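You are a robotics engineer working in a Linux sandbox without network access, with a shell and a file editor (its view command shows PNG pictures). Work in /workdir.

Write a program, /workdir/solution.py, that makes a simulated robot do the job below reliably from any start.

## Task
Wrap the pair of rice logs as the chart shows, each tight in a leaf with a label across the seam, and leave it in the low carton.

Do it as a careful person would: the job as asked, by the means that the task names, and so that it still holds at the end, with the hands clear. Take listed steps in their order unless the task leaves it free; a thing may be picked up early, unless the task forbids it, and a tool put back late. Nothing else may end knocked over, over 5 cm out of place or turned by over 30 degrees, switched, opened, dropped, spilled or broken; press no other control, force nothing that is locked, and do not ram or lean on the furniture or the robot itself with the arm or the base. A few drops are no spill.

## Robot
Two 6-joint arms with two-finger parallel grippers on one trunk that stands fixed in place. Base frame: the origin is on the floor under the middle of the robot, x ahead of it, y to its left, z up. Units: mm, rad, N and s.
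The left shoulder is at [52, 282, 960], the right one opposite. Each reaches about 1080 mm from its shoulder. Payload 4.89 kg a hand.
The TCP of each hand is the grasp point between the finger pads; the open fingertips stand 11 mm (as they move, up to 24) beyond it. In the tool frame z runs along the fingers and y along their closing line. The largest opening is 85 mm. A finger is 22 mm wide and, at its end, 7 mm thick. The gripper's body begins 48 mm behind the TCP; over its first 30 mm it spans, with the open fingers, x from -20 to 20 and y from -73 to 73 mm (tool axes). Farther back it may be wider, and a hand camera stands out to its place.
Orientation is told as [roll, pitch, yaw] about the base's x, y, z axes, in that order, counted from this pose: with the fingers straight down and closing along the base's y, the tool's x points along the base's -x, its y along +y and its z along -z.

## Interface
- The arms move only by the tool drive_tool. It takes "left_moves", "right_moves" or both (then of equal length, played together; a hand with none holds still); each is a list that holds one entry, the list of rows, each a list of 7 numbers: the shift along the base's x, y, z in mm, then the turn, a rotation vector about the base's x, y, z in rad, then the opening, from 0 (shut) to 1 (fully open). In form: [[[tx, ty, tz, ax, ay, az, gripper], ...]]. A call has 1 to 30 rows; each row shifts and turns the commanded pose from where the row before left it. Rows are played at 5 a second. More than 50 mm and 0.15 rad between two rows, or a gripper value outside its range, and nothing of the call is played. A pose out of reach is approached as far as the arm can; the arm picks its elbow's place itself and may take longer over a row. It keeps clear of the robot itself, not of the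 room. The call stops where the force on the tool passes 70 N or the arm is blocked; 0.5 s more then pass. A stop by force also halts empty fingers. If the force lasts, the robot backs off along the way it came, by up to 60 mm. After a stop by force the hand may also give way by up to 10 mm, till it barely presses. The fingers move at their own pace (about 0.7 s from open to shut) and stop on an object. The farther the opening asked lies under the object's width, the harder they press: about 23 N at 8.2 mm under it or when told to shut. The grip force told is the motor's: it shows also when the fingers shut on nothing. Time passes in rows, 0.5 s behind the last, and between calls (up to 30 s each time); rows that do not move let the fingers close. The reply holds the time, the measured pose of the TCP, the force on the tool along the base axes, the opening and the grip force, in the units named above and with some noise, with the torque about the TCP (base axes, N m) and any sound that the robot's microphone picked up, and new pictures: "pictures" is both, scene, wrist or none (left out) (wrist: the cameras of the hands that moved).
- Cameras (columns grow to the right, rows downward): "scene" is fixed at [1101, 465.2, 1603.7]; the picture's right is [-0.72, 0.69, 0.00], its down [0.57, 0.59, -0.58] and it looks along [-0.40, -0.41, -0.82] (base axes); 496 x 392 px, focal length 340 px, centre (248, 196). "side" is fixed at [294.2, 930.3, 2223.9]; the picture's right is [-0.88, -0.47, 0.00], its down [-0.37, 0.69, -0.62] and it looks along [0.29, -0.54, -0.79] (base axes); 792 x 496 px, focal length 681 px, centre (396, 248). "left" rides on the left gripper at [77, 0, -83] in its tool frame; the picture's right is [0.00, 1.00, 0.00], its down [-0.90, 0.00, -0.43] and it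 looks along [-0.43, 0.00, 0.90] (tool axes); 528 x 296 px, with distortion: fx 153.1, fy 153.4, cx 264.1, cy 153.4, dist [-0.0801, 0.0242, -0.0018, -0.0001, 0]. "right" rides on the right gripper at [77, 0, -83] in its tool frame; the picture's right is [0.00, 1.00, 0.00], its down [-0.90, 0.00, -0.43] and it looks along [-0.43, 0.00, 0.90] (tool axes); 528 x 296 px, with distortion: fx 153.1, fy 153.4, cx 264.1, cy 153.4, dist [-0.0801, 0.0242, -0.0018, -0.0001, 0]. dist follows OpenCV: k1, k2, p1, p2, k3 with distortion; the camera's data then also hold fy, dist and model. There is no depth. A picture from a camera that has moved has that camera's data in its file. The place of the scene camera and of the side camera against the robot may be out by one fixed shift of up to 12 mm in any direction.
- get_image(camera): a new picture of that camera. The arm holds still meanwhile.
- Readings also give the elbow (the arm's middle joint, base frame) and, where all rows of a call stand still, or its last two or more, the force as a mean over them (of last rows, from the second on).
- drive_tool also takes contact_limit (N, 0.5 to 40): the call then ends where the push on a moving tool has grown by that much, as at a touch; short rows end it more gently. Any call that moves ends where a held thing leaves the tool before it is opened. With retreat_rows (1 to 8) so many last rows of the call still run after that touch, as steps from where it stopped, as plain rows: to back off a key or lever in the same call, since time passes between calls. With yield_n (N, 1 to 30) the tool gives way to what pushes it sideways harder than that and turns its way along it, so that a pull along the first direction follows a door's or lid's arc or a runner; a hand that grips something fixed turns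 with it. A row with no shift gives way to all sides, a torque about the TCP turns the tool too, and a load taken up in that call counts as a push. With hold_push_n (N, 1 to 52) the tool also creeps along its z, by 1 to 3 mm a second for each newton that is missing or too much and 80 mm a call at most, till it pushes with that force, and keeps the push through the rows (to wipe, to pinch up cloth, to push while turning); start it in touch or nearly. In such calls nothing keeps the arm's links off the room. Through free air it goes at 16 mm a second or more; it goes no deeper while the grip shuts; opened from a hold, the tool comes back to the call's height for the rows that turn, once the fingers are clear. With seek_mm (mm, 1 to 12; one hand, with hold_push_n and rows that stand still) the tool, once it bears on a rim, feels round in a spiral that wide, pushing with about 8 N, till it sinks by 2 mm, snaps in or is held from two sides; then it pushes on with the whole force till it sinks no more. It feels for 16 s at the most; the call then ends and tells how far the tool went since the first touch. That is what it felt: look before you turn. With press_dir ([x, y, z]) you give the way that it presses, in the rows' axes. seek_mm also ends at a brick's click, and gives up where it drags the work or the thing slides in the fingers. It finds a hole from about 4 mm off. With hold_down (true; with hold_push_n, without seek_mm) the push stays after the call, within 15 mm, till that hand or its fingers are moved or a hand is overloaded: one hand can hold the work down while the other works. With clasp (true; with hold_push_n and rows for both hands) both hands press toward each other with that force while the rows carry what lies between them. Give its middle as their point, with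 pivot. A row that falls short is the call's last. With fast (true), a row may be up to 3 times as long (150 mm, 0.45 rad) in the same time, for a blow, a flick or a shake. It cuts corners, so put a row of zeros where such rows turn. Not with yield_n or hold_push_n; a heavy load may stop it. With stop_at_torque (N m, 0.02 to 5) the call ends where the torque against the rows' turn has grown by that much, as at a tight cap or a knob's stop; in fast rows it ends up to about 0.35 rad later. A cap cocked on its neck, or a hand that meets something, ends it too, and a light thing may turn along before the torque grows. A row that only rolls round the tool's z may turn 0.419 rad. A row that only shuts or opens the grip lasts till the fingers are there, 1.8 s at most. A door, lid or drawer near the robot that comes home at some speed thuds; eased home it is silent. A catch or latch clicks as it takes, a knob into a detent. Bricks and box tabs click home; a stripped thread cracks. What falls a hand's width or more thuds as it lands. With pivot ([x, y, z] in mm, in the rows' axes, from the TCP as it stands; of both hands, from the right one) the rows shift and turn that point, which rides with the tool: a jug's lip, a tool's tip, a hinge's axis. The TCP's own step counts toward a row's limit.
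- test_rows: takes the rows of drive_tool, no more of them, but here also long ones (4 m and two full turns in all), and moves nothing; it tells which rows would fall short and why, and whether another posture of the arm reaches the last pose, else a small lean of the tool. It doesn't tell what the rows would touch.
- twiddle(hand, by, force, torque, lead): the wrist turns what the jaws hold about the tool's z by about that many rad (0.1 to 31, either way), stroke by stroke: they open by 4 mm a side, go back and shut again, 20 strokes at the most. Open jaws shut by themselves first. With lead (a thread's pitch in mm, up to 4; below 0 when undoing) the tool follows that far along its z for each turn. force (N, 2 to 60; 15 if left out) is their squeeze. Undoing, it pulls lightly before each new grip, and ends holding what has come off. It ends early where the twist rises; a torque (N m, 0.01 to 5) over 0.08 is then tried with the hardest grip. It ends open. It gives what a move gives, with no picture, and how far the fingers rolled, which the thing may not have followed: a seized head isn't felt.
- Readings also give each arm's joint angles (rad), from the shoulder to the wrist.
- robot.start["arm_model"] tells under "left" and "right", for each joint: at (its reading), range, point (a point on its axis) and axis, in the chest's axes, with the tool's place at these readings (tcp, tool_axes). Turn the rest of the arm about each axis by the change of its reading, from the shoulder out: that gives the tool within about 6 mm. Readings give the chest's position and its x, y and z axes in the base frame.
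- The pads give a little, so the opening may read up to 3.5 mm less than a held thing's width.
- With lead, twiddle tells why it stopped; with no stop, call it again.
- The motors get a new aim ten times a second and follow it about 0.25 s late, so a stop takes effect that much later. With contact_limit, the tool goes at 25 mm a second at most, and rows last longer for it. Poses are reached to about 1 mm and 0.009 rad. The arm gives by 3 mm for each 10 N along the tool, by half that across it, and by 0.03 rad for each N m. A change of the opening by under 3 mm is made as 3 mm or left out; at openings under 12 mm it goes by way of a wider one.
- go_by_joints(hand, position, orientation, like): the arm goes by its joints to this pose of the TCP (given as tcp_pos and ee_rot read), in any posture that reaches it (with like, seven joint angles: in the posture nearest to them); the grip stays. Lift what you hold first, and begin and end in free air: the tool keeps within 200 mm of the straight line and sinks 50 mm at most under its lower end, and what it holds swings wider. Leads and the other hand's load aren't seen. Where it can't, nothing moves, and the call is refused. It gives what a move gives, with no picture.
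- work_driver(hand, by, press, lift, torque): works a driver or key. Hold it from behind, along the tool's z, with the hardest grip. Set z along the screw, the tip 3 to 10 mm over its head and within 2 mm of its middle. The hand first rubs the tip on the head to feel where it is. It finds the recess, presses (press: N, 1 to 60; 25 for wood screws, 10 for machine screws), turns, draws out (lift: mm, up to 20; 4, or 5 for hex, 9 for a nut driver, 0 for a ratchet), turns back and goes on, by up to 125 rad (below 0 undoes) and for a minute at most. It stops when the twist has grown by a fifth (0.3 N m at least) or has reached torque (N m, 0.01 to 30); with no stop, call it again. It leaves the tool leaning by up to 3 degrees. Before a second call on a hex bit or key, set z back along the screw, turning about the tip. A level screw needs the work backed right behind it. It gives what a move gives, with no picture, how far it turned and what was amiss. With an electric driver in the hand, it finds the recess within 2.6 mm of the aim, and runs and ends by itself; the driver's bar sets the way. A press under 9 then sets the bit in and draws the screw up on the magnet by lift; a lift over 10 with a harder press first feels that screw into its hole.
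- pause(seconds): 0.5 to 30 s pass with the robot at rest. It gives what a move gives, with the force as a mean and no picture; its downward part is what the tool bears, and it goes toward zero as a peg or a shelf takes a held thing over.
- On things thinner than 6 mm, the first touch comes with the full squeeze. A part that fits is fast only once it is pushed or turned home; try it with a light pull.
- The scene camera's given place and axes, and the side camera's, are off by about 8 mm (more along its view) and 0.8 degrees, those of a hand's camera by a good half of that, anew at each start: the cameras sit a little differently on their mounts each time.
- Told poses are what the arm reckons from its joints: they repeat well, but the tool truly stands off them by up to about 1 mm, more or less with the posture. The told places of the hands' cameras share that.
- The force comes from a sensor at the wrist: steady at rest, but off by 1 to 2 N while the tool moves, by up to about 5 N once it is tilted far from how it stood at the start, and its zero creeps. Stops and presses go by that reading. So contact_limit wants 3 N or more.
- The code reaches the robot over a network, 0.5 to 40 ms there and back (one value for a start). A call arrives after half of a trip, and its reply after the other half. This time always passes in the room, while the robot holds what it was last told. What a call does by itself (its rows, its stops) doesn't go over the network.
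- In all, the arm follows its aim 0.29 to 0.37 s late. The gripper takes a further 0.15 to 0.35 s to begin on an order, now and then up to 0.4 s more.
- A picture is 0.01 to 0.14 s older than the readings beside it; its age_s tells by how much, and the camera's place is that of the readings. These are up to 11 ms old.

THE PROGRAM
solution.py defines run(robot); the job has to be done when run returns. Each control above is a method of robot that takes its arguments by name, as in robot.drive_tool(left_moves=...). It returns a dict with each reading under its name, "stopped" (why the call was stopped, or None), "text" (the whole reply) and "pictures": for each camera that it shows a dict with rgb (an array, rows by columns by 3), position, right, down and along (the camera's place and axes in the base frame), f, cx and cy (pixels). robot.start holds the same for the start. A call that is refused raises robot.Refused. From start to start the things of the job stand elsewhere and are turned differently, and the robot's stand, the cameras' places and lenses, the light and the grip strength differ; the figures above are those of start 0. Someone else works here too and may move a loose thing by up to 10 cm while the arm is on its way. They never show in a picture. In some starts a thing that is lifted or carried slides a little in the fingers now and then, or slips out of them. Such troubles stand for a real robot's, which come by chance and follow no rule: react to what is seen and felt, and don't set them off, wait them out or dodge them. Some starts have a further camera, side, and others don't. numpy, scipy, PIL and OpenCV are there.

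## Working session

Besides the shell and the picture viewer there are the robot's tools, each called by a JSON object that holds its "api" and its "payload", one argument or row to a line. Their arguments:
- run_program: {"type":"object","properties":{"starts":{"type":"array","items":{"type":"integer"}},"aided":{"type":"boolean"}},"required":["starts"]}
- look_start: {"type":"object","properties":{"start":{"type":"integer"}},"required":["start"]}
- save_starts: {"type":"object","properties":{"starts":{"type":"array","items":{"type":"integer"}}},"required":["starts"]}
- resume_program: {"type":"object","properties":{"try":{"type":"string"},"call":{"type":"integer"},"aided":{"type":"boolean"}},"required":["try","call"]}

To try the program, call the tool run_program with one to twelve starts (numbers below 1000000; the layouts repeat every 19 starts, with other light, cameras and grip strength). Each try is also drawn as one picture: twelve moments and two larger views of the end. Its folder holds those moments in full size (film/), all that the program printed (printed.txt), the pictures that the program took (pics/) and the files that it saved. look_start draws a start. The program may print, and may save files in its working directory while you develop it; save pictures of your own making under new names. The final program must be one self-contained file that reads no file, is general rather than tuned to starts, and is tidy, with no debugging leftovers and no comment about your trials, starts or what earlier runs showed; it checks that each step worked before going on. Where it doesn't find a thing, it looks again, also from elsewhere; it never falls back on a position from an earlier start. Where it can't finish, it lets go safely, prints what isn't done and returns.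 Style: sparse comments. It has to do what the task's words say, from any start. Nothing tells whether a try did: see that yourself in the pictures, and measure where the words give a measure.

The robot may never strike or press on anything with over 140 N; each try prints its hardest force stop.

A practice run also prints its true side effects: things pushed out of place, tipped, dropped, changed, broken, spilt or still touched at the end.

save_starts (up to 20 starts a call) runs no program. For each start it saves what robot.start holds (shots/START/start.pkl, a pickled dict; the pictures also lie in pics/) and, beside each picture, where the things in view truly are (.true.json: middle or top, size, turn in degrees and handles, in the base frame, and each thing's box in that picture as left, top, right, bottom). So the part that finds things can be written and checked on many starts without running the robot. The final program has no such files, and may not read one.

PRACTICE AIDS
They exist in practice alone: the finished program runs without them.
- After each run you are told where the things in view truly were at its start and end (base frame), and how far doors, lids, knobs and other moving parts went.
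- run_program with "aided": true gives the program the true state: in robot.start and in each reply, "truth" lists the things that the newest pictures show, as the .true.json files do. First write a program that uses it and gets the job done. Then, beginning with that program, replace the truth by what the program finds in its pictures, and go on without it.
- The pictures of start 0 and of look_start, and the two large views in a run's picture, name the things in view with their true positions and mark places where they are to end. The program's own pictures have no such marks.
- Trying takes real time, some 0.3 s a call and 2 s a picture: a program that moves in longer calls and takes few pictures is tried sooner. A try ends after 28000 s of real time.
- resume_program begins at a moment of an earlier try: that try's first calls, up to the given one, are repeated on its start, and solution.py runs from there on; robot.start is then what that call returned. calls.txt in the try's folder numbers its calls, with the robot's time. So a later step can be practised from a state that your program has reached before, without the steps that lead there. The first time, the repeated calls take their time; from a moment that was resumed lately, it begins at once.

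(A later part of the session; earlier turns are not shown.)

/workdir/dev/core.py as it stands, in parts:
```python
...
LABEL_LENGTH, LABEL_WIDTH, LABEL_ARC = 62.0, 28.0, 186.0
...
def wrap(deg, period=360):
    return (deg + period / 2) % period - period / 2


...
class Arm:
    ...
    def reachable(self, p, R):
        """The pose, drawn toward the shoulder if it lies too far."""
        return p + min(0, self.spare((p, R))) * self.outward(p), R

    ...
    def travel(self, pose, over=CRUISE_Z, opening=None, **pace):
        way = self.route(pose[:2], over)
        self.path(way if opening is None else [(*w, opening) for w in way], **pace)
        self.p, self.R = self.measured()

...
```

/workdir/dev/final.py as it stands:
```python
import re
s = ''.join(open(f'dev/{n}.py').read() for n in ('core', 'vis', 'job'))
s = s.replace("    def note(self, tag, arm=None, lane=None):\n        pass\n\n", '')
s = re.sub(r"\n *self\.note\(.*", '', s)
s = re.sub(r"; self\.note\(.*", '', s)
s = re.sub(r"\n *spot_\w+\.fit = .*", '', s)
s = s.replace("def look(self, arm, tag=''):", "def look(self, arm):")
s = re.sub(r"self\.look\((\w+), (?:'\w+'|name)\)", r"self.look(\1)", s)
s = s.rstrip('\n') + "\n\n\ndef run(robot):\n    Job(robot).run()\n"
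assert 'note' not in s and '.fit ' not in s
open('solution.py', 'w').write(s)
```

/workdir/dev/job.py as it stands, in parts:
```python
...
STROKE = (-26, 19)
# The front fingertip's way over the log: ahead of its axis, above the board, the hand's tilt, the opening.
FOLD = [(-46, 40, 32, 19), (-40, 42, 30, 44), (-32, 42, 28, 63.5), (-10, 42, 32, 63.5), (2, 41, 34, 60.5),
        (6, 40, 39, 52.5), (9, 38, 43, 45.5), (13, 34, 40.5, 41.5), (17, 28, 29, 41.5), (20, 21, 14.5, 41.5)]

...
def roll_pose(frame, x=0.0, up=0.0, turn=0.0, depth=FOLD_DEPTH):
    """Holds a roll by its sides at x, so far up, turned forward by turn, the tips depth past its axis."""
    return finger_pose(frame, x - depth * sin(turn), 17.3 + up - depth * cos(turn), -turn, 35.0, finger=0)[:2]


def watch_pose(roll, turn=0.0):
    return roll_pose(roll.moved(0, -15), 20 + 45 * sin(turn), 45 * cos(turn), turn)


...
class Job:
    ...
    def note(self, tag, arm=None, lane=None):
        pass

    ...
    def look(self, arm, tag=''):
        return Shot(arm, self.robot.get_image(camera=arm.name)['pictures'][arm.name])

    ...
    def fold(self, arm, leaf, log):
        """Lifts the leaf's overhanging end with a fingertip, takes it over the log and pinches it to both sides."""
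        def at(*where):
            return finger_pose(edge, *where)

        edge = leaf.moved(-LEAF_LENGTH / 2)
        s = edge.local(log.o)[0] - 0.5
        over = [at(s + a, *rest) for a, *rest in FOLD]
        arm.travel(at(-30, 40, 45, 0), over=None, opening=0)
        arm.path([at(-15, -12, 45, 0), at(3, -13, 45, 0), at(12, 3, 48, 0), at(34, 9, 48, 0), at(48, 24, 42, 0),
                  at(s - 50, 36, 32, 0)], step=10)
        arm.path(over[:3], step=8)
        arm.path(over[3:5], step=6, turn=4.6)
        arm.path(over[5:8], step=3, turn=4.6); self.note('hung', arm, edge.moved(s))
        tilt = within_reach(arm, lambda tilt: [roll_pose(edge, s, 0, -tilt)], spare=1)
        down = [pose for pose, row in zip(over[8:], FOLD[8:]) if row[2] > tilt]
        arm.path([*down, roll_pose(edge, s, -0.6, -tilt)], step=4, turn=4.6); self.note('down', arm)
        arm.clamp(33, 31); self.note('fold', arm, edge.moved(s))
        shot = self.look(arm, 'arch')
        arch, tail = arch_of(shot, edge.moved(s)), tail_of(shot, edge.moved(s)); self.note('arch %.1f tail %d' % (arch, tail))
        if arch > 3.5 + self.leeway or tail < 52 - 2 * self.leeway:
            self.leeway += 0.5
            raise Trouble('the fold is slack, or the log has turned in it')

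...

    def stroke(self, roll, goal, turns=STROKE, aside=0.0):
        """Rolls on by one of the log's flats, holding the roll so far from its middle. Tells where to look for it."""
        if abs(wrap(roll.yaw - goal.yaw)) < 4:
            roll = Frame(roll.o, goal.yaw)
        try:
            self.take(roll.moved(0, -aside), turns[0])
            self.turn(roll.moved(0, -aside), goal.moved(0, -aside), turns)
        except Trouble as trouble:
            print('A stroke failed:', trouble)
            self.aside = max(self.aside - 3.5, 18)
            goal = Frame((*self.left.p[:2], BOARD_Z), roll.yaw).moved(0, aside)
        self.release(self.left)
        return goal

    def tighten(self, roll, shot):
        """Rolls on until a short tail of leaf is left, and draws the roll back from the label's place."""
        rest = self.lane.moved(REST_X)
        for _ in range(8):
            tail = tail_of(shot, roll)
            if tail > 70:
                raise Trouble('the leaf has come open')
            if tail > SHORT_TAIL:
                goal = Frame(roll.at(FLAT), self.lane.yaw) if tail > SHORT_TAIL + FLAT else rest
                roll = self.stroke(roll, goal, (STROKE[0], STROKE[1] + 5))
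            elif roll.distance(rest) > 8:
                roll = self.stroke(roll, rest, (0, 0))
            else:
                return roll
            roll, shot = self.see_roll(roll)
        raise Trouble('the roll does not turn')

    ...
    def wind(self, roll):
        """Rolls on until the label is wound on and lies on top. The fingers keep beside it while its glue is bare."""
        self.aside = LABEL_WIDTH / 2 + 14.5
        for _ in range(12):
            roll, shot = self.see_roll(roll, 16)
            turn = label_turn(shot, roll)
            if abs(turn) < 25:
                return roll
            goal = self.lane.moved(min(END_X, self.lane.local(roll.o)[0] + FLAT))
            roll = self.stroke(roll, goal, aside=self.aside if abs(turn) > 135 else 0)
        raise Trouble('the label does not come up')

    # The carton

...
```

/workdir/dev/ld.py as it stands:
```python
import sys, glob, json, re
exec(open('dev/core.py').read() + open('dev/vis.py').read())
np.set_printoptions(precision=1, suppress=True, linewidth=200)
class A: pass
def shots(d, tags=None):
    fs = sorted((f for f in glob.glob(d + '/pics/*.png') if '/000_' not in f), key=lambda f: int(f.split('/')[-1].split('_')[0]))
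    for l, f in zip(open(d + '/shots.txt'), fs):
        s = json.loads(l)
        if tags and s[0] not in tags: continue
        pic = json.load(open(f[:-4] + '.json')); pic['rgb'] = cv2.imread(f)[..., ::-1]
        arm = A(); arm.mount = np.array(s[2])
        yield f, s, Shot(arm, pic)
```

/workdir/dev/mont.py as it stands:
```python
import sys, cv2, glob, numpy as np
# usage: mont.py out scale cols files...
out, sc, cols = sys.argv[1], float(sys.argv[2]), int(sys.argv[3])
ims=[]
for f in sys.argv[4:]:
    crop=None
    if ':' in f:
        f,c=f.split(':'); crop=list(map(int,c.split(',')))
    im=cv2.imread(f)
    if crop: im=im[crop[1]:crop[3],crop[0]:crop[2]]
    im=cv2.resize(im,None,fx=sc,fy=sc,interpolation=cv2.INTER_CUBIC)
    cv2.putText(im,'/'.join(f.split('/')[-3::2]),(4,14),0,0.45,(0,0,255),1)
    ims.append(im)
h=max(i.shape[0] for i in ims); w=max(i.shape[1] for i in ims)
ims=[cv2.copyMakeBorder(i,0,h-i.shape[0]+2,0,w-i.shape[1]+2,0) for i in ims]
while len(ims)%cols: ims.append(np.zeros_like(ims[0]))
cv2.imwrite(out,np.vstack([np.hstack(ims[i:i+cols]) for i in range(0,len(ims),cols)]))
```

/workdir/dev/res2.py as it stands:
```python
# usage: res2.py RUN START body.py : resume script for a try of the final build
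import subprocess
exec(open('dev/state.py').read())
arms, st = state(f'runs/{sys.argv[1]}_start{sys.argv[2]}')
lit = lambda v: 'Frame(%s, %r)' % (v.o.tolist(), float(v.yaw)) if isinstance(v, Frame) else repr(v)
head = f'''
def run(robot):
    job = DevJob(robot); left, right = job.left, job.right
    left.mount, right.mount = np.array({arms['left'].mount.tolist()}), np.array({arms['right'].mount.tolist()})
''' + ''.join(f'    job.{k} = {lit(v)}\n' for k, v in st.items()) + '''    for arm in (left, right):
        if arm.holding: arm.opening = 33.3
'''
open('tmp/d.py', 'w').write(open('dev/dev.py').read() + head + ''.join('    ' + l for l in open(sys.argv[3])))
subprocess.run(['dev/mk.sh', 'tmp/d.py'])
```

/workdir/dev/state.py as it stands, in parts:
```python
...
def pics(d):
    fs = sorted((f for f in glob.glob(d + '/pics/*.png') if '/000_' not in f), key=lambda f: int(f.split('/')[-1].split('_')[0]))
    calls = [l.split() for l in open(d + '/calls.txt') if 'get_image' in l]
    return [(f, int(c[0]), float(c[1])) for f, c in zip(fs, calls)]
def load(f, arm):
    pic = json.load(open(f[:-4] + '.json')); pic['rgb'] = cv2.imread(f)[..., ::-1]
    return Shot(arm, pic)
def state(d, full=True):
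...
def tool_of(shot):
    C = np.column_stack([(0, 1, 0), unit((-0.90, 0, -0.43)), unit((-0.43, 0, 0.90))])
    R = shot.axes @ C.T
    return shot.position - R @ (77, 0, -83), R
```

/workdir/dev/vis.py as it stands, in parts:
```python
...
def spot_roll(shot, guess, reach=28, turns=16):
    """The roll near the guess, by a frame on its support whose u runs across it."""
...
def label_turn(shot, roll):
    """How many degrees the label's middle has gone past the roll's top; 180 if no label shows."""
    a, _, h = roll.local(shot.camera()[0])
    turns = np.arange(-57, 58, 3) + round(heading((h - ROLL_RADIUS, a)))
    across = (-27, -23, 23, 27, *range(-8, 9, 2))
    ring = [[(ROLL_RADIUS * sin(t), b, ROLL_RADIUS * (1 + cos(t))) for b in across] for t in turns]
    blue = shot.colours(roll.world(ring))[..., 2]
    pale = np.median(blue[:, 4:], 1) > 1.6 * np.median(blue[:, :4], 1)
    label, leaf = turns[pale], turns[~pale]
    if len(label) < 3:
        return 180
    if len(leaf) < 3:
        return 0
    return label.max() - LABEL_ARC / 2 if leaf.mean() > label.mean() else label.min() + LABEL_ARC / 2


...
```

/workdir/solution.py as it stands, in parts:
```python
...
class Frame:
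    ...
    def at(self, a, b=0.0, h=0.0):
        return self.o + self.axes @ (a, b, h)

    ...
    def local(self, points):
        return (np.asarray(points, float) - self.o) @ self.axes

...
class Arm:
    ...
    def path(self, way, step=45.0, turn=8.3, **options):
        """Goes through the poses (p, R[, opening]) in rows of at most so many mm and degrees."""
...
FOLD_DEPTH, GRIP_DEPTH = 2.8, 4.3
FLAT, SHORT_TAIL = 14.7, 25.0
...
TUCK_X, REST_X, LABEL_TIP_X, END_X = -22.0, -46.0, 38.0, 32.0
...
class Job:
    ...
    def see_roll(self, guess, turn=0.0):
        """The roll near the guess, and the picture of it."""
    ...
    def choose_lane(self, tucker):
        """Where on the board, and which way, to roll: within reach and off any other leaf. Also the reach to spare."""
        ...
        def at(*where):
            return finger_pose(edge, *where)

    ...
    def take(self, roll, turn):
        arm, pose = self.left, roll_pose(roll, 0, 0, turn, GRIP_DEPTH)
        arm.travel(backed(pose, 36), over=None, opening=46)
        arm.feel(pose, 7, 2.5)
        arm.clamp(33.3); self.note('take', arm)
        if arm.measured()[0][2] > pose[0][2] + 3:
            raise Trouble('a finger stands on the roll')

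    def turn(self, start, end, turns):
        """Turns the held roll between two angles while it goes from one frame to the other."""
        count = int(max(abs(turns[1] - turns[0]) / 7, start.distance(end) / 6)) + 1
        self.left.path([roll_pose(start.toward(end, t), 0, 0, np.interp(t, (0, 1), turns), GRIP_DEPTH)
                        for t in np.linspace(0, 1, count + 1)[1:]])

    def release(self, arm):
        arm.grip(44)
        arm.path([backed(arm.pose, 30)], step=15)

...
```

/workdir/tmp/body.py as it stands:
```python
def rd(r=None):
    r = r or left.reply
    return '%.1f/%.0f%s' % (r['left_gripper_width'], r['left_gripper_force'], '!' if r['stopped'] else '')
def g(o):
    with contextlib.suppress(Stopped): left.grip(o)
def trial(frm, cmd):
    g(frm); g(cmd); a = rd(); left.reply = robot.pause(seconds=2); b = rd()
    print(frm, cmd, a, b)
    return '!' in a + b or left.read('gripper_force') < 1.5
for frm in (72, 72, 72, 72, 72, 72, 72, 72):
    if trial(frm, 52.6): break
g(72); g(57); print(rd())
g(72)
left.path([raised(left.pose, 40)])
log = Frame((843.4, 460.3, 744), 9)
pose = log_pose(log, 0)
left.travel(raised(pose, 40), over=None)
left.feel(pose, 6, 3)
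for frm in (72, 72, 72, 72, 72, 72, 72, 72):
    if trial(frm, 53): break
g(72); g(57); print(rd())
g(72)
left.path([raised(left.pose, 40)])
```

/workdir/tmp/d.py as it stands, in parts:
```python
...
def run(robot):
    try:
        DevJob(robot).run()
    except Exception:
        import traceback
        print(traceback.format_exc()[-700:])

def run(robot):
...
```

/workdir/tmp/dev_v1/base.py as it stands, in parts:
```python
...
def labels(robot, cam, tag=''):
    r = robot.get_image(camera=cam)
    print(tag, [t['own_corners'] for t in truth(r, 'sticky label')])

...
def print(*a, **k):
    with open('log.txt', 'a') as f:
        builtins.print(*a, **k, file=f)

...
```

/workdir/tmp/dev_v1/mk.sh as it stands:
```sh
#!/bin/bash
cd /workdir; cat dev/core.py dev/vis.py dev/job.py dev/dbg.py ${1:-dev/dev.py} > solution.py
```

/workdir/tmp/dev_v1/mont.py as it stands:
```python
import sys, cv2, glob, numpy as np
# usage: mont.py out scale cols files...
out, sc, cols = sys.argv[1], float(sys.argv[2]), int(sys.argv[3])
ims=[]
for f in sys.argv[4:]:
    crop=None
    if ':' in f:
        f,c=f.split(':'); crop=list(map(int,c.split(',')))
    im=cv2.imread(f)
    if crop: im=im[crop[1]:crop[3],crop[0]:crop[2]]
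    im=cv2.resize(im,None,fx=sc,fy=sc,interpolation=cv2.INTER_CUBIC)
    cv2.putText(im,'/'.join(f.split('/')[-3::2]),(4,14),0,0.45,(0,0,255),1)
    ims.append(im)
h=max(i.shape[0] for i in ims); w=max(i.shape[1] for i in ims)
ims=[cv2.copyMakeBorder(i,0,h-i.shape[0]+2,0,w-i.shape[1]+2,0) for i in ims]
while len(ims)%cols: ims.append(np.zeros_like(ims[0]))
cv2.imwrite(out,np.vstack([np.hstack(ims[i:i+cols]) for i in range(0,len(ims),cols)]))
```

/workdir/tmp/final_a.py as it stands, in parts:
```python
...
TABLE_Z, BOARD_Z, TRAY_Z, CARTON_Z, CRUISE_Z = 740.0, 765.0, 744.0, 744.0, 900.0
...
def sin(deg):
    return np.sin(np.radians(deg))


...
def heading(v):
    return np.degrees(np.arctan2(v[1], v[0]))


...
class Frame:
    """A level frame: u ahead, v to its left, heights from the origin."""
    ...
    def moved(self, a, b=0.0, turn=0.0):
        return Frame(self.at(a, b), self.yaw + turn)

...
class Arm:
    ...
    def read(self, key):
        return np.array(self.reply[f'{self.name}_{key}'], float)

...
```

{"api": "resume_program", "payload": {
  "try": "055_start378",
  "call": 178,
  "aided": true
}}

```text
start 378: the program ran to its end; ended at 340 s after 22 calls; force stops 0; side effects: none; picture: runs/057_start378/film.png
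truly, at the start (base frame, mm): low carton top [806.0, -210.0, 744.0], turned -85.0 degrees; long banana leaf middle [795.0, 139.0, 765.0], its own corners [[877.0, 176.0, 765.0], [712.0, 173.0, 765.0], [713.0, 103.0, 765.0], [878.0, 106.0, 765.0]], 100% lying open; long banana leaf middle [797.0, 20.0, 765.0], its own corners [[879.0, 56.0, 765.0], [714.0, 53.0, 765.0], [716.0, -17.0, 765.0], [881.0, -14.0, 765.0]], 100% lying open; sticky rice log middle [850.0, 381.0, 760.0], turned -2.0 degrees; sticky rice log middle [920.0, 379.0, 760.0], turned -2.0 degrees; sticky label middle [994.0, -167.0, 834.0], its own corners [[972.0, -174.0, 858.0], [994.0, -191.0, 858.0], [1016.0, -161.0, 809.0], [994.0, -144.0, 809.0]], 72% lying open; sticky label middle [1037.0, -199.0, 834.0], its own corners [[1015.0, -206.0, 858.0], [1037.0, -223.0, 858.0], [1060.0, -193.0, 809.0], [1037.0, -176.0, 809.0]], 72% lying open; low carton middle [806.0, -210.0, 760.0], turned -85.0 degrees; wrapping board middle [824.0, 80.0, 752.0], turned -89.0 degrees; small blue tray middle [885.0, 380.0, 745.0], turned -92.0 degrees
truly, at the end (base frame, mm): low carton top [806.0, -210.0, 744.0], turned -85.0 degrees; long banana leaf middle [807.0, -238.0, 766.0], its own corners [[849.0, -218.0, 777.0], [840.0, -253.0, 766.0], [771.0, -260.0, 764.0], [779.0, -222.0, 766.0]], 28% lying open; long banana leaf middle [816.0, 241.0, 761.0], its own corners [[842.0, 192.0, 816.0], [857.0, 290.0, 767.0], [788.0, 299.0, 763.0], [773.0, 194.0, 808.0]], 66% lying open; sticky rice log middle [805.0, -238.0, 761.0], turned 36.0 degrees; sticky rice log middle [813.0, 248.0, 758.0], turned 85.0 degrees; sticky label middle [805.0, -232.0, 771.0], its own corners [[822.0, -219.0, 752.0], [795.0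, -225.0, 749.0], [790.0, -256.0, 774.0], [818.0, -254.0, 771.0]], 67% lying open; sticky label middle [1037.0, -199.0, 834.0], its own corners [[1015.0, -206.0, 858.0], [1037.0, -223.0, 858.0], [1060.0, -193.0, 809.0], [1037.0, -176.0, 809.0]], 72% lying open; wrapping board middle [824.0, 80.0, 752.0], turned -89.0 degrees; small blue tray middle [885.0, 381.0, 745.0], turned -92.0 degrees; low carton middle [806.0, -210.0, 760.0], turned -85.0 degrees; label holder middle [1057.0, -129.0, 791.0], turned -37.0 degrees; wrapping chart middle [1175.0, 315.0, 873.0], turned -81.0 degrees
```

```bash
cd /workdir; cut -c1-150 runs/057_start378/log.txt; cp tmp/final_a.py tmp/keep_a.py
```

```text
roll [-20.4   0.5] yaw 1.2 tail 44 turn 180 fit 1.00 0.96 | in(-18/-8 h1 b-3) out(24/26 h0 b3) top 38 log(-16 -1 h17) box 47
tail 41 [-16.9   0.6   0. ]
-12 hung t329 Fz2 w45.9 g0 | in(-18/-8 h1 b-3) out(24/26 h0 b3) top 38 log(-16 -1 h17) box 47
-6 hung t330 Fz2 w45.9 g0 | in(-18/-8 h1 b-3) out(24/26 h0 b3) top 38 log(-16 -1 h17) box 47
0 hung t332 Fz2 w45.9 g0 | in(-18/-8 h1 b-3) out(24/26 h0 b3) top 38 log(-16 -1 h17) box 47
clamp hung t333 Fz2 w36.9 g16 | in(-19/-9 h1 b-3) out(24/25 h0 b3) top 41 log(-17 -1 h17) box 47
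0 hung t334 Fz1 w36.9 g16 | in(-29/-19 h2 b-3) out(14/15 h0 b3) top 42 log(-24 -0 h18) box 46
1 hung t335 Fz2 w36.9 g16 | in(-40/-30 h2 b-3) out(2/5 h0 b3) top 43 log(-31 -0 h19) box 44
2 hung t336 Fz1 w36.9 g15 | in(-50/-42 h4 b-3) out(-9/-8 h0 b2) top 41 log(-38 -1 h19) box 42
3 hung t337 Fz0 w35.6 g10 | in(-59/-53 h6 b-3) out(-19/-18 h0 b4) top 39 log(-45 0 h19) box 37
free hung t340 Fz-1 w44.3 g0 | in(-158/-154 h0 b2) out(-62/-50 h48 b4) top 52 log(-108 0 h-7) box 44
```

```bash
cd /workdir && python3 - <<'E'
p='dev/job.py'; s=open(p).read()
def rep(a,b):
    global s
    assert s.count(a)==1,(s.count(a),a)
    s=s.replace(a,b)
rep('''FOLD = [(-46, 40, 32, 19), (-40, 42, 30, 44), (-32, 42, 28, 63.5), (-10, 42, 32, 63.5), (2, 41, 34, 60.5),
        (6, 40, 39, 52.5), (9, 38, 43, 45.5), (13, 34, 40.5, 41.5), (17, 28, 29, 41.5), (20, 21, 14.5, 41.5)]''',
'''FOLD = [(-46, 40, 32, 18.9), (-40, 42, 30, 43.9), (-32, 42, 28.2, 63.5), (-10, 42, 31.8, 63.5), (2, 41, 34.2, 60.5),
        (6, 40, 38.8, 52.6), (9, 38, 43.2, 45.3), (13, 34, 40.6, 41.5), (17, 28, 28.8, 40.5), (19.5, 21, 14.6, 39.8)]''')
rep("[*down, roll_pose(edge, s, -0.6, -tilt)]","[*down, (*roll_pose(edge, s, -0.6, -tilt), 39)]")
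open(p,'w').write(s)
E
cat > tmp/turns.py <<'E'
exec(open('dev/state.py').read())
for n in sys.argv[2:]:
    d = f'runs/{sys.argv[1]}_start{n}'
    arms, st = state(d, False); s = ''
    for f, c, t in pics(d):
        shot = load(f, arms['left' if 'left' in f else 'right']); p, R = tool_of(shot)
        tilt = np.degrees(np.arcsin(R[2, 1]))
        if abs(abs(tilt) - 16) < 2 and p[2] > 835:
            z, a, tag = BOARD_Z, -20 - 45 * sin(16), 'w'
        elif abs(p[2] - 851.7) < 2 and p[1] < 0:
            z, a, tag = CARTON_Z, -20, 'C'
        else: continue
        guess = Frame((*p[:2], z), heading(-R[:, 1])).moved(a - (20 * sin(16) if tag == 'w' else 0), 15)
        roll = spot_roll(shot, guess)
        s += ' %s%s' % (tag, roll and int(label_turn(shot, roll)))
    print(n, s)
E
python3 tmp/turns.py 055 361 363 367 368 371 378 379
```

```text
361  w180 w180 w180 w180 w-108 w-43 w0 C0 w180 w180 w180 w-73 w0 C0 C0
363  w180 w180 w180 w180 C-116 w-121 w-59 w0 C0 w180 w180 w180 w-110 w-56 w0 C0 C0
367  w180 w180 w180 w-116 w-55 w0 C0 w180 w180 w180 w-113 w-61 w0 C0 C0
368  w180 w180 w180 w-105 w-39 w0 C0 w180 w180 w180 w-111 w-29 w0 C0 C0
371  wNone w180 w180 w180 w180 w-88 w-24 C0 w180 w180 w180 w-105 w-49 w0 C0 C0
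378  w180 w180 w180 w0 C0
379  w180 w180 w180 w-108 w-56 w0 C0 w180 w180 w180 w-100 w-50 w0 C0 C0
```

```bash
cd /workdir && python3 - <<'E'
exec(open('dev/state.py').read())
import subprocess
L=[]
for n,(t0,t1) in (('378',(150,260)),('363',(150,260))):
    P=[p for p in pics(f'runs/055_start{n}') if t0<p[2]<t1]
    print(n,' '.join('%s@%.0f'%(p[0].split('/')[-1][:5],p[2]) for p in P))
    L+=[p[0]+':210,90,390,230' for p in P if 'left' in p[0]][:7]
subprocess.run(['python3','dev/mont.py','tmp/m.png','1.25','7']+L)
E
```

```text
378 111_l@160 131_l@193 140_l@205 149_l@218 158_l@229 162_r@237 169_r@245 175_r@253 178_l@258
363 103_l@151 122_l@182 131_l@194 140_l@206 149_l@218 152_r@225 159_r@234 166_r@242 168_r@243
```

View /workdir/tmp/m.png

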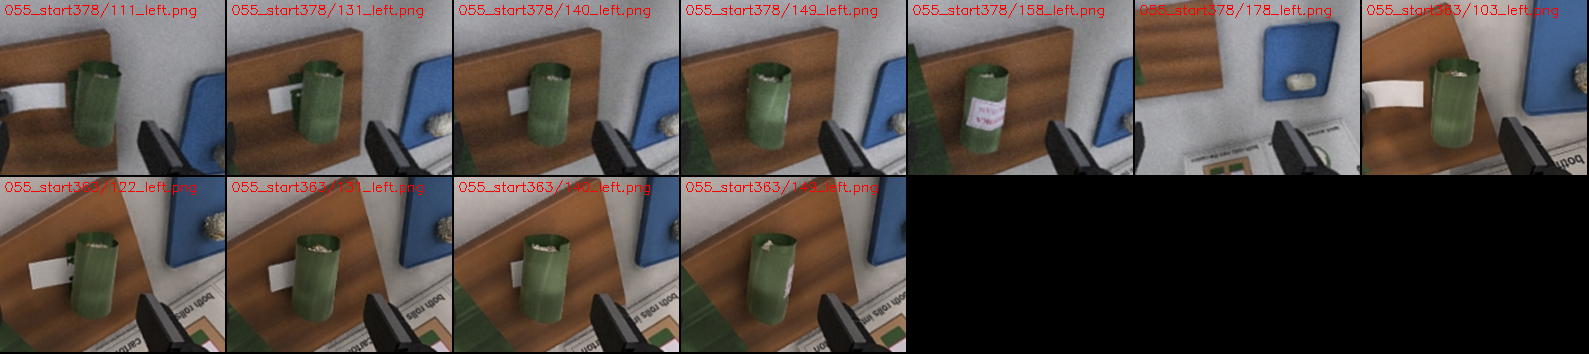

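```bash
cd /workdir && cp dev/vis.py tmp/vis_055.py && python3 - <<'E'
def edit(p, pairs):
    s=open(p).read()
    for a,b in pairs:
        assert s.count(a)==1,(s.count(a),a)
        s=s.replace(a,b)
    open(p,'w').write(s)
edit('dev/vis.py',[('''    label, leaf = turns[pale], turns[~pale]
    if len(label) < 3:
        return 180
    if len(leaf) < 3:
        return 0
    return label.max() - LABEL_ARC / 2 if leaf.mean() > label.mean() else label.min() + LABEL_ARC / 2
''','''    middles = np.arange(-180, 180)
    covered = np.abs(wrap(turns - middles[:, None])) < LABEL_ARC / 2
    best = np.argmax((covered == pale).sum(1) - np.abs(middles) / 1000)
    return middles[best] if covered[best].sum() >= 3 else 180
''')])
edit('dev/job.py',[('''            if abs(turn) < 25:
                return roll
''','''            if abs(turn) < 25:
                # The label's leading end shows only from farther ahead.
                self.left.travel(self.left.reachable(*watch_pose(roll, 40)), over=None)
                ahead = label_turn(self.look(self.left, 'ahead'), roll); self.note('ahead %d' % ahead)
                if not -60 < ahead < -24:
                    return roll
''')])
E
cat > tmp/cmp.py <<'E'
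exec(open('dev/state.py').read())
old = {}; exec(open('dev/core.py').read() + open('tmp/vis_055.py').read(), old)
n = 0; diff = []
for d in sorted(glob.glob('runs/055_start*')):
    arms, st = state(d, False)
    for f, c, t in pics(d):
        shot = load(f, arms['left' if 'left' in f else 'right']); p, R = tool_of(shot)
        tilt = np.degrees(np.arcsin(R[2, 1]))
        if abs(abs(tilt) - 16) < 2 and 835 < p[2] < 850: z, a = BOARD_Z, -38
        elif abs(p[2] - 851.7) < 2 and p[1] < 0: z, a = CARTON_Z, -20
        else: continue
        roll = spot_roll(shot, Frame((*p[:2], z), heading(-R[:, 1])).moved(a, 15))
        if not roll: continue
        for da in (0, -1, 1):
            r = roll.moved(da); a, b = int(old['label_turn'](shot, r)), int(label_turn(shot, r)); n += 1
            if abs(a - b) > 6: diff.append((d[-3:], f.split('/')[-1][:3], da, a, b))
print(n, len(diff), diff)
E
python3 tmp/cmp.py | tr -d "' " | cut -c1-1200; python3 dev/dry2.py 1 10 15 2>&1 | cut -c1-150
```

```text
5107[(363,149,-1,-20,-113),(363,190,-1,-18,-114),(363,208,0,0,-14),(363,208,-1,0,-11),(371,157,-1,0,-15),(378,158,0,0,-12),(378,158,1,0,-15)]
1 t414 240 (0, 'left', ['travel', 'park', 'carry']) (154, 'right', ['grip', 'put_label', 'make_roll']) 
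     spare [(-13, 'left'), (-5, 'right')]; spare [(-64, 'left'), (0, 'right')]; Both rolls are wrapped, labelled and in the carton.;
10 t390 230 (0, 'left', ['travel', 'find', 'inspect']) (154, 'right', ['grip', 'put_label', 'make_roll']) 
     spare [(10, 'left'), (-133, 'right')]; spare [(10, 'left'), (-80, 'right')]; Both rolls are wrapped, labelled and in the carton.;
15 t392 231 (6, 'right', ['grip', 'put_label', 'make_roll']) (154, 'right', ['grip', 'put_label', 'make_roll']) 
     spare [(10, 'left'), (-145, 'right')]; spare [(10, 'left'), (-89, 'right')]; Both rolls are wrapped, labelled and in the carton.;
```

```bash
cd /workdir && cat > tmp/b.py <<'E'
arm = left
job.labels = job.labels[1:]
g = job.lane = job.choose_lane(arm)[0]
laid = g.moved(TUCK_X + 6)
roll, shot = job.see_roll(laid)
off = roll.local(laid.o)[0]
roll = roll.moved(0.8 * off if abs(off) < 7 else 0)
N = lambda tag: (print(tag, end=' '), job.note('hung', left, g))
job.take(roll, -26)
goal = Frame(roll.at(FLAT), g.yaw)
job.turn(roll, goal, (-26, 24)); N('turned')
left.path([roll_pose(goal, 0, -1.5, 26, GRIP_DEPTH)]); N('pressed')
job.release(left); N('free')
E
python3 dev/res2.py 055 378 tmp/b.py && python3 -m py_compile solution.py
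```

```text
(no output)
```

{"api": "resume_program", "payload": {
  "try": "055_start378",
  "call": 178,
  "aided": true
}}

```text
start 378: the program ran to its end; ended at 337 s after 12 calls; force stops 0; side effects: none; picture: runs/058_start378/film.png
truly, at the start (base frame, mm): low carton top [806.0, -210.0, 744.0], turned -85.0 degrees; long banana leaf middle [795.0, 139.0, 765.0], its own corners [[877.0, 176.0, 765.0], [712.0, 173.0, 765.0], [713.0, 103.0, 765.0], [878.0, 106.0, 765.0]], 100% lying open; long banana leaf middle [797.0, 20.0, 765.0], its own corners [[879.0, 56.0, 765.0], [714.0, 53.0, 765.0], [716.0, -17.0, 765.0], [881.0, -14.0, 765.0]], 100% lying open; sticky rice log middle [850.0, 381.0, 760.0], turned -2.0 degrees; sticky rice log middle [920.0, 379.0, 760.0], turned -2.0 degrees; sticky label middle [994.0, -167.0, 834.0], its own corners [[972.0, -174.0, 858.0], [994.0, -191.0, 858.0], [1016.0, -161.0, 809.0], [994.0, -144.0, 809.0]], 72% lying open; sticky label middle [1037.0, -199.0, 834.0], its own corners [[1015.0, -206.0, 858.0], [1037.0, -223.0, 858.0], [1060.0, -193.0, 809.0], [1037.0, -176.0, 809.0]], 72% lying open; low carton middle [806.0, -210.0, 760.0], turned -85.0 degrees; wrapping board middle [824.0, 80.0, 752.0], turned -89.0 degrees; small blue tray middle [885.0, 380.0, 745.0], turned -92.0 degrees
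truly, at the end (base frame, mm): low carton top [806.0, -210.0, 744.0], turned -85.0 degrees; long banana leaf middle [807.0, -238.0, 766.0], its own corners [[849.0, -218.0, 777.0], [840.0, -253.0, 766.0], [771.0, -260.0, 764.0], [779.0, -222.0, 766.0]], 28% lying open; long banana leaf middle [796.0, 140.0, 779.0], its own corners [[828.0, 111.0, 765.0], [829.0, 154.0, 777.0], [760.0, 160.0, 775.0], [759.0, 123.0, 766.0]], 29% lying open; sticky rice log middle [805.0, -238.0, 761.0], turned 36.0 degrees; sticky rice log middle [794.0, 140.0, 783.0], turned 77.0 degrees; sticky label middle [805.0, -232.0, 771.0], its own corners [[822.0, -219.0, 752.0], [795.0, -225.0, 749.0], [790.0, -256.0, 774.0], [818.0, -254.0, 771.0]], 67% lying open; sticky label middle [1037.0, -199.0, 834.0], its own corners [[1015.0, -206.0, 858.0], [1037.0, -223.0, 858.0], [1060.0, -193.0, 809.0], [1037.0, -176.0, 809.0]], 72% lying open; wrapping board middle [824.0, 80.0, 752.0], turned -89.0 degrees; small blue tray middle [885.0, 381.0, 745.0], turned -92.0 degrees; low carton middle [806.0, -210.0, 760.0], turned -85.0 degrees; label holder middle [1057.0, -129.0, 791.0], turned -37.0 degrees; wrapping chart middle [1175.0, 315.0, 873.0], turned -81.0 degrees
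```

```bash
cd /workdir && cut -c1-150 runs/058_start378/log.txt
```

```text
roll [-20.3   0.6] yaw 0.8 tail 44 turn 180 fit 1.00 1.00 | in(-18/-8 h1 b-3) out(24/26 h0 b3) top 38 log(-16 -1 h17) box 47
take t331 Fz2 w36.9 g16
turned hung t334 Fz-1 w36.9 g15 | in(-18/-13 h11 b-3) out(24/24 h0 b3) top 38 log(0 0 h20) box 36
pressed hung t334 Fz-1 w36.9 g15 | in(-19/-13 h11 b-2) out(24/24 h0 b4) top 37 log(0 0 h19) box 36
free hung t337 Fz-2 w44.0 g0 | in(-19/-13 h11 b-2) out(24/24 h0 b4) top 39 log(1 0 h18) box 37
```

```bash
cd /workdir && python3 - <<'E'
def edit(p, pairs):
    s=open(p).read()
    for a,b in pairs:
        assert s.count(a)==1,(s.count(a),a)
        s=s.replace(a,b)
    open(p,'w').write(s)
edit('dev/job.py',[
('''    def stroke(self, roll, goal, turns=STROKE, aside=0.0):
        """Rolls on by one of the log's flats, holding the roll so far from its middle. Tells where to look for it."""''',
'''    def stroke(self, roll, goal, turns=STROKE, aside=0.0, press=False):
        """Rolls on by one of the log's flats, holding the roll so far from its middle. Tells where to look for it."""'''),
('''            self.turn(roll.moved(0, -aside), goal.moved(0, -aside), turns)
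''','''            self.turn(roll.moved(0, -aside), goal.moved(0, -aside), turns)
            if press:
                self.left.path([roll_pose(goal, 0, -1.5, turns[1] + 2, GRIP_DEPTH)])
'''),
("(STROKE[0], STROKE[1] + 5))","(STROKE[0], STROKE[1] + 5), press=True)"),
])
E
python3 dev/dry2.py 3 17 2>&1 | cut -c1-150; python3 dev/final.py && python3 -m py_compile solution.py && cp solution.py tmp/final_b.py && diff tmp/final_a.py tmp/final_b.py | grep -c '^>'
```

```text
3 t392 232 (0, 'left', ['travel', 'find', 'take_stock']) (154, 'right', ['grip', 'put_label', 'make_roll']) 
     spare [(10, 'left'), (-106, 'right')]; spare [(10, 'left'), (-49, 'right')]; Both rolls are wrapped, labelled and in the carton.;
17 t406 238 (0, 'right', ['fetch_label', 'put_label', 'make_roll']) (154, 'right', ['grip', 'put_label', 'make_roll']) 
     spare [(10, 'left'), (-40, 'right')]; spare [(10, 'left'), (10, 'right')]; Both rolls are wrapped, labelled and in the carton.;
16
```

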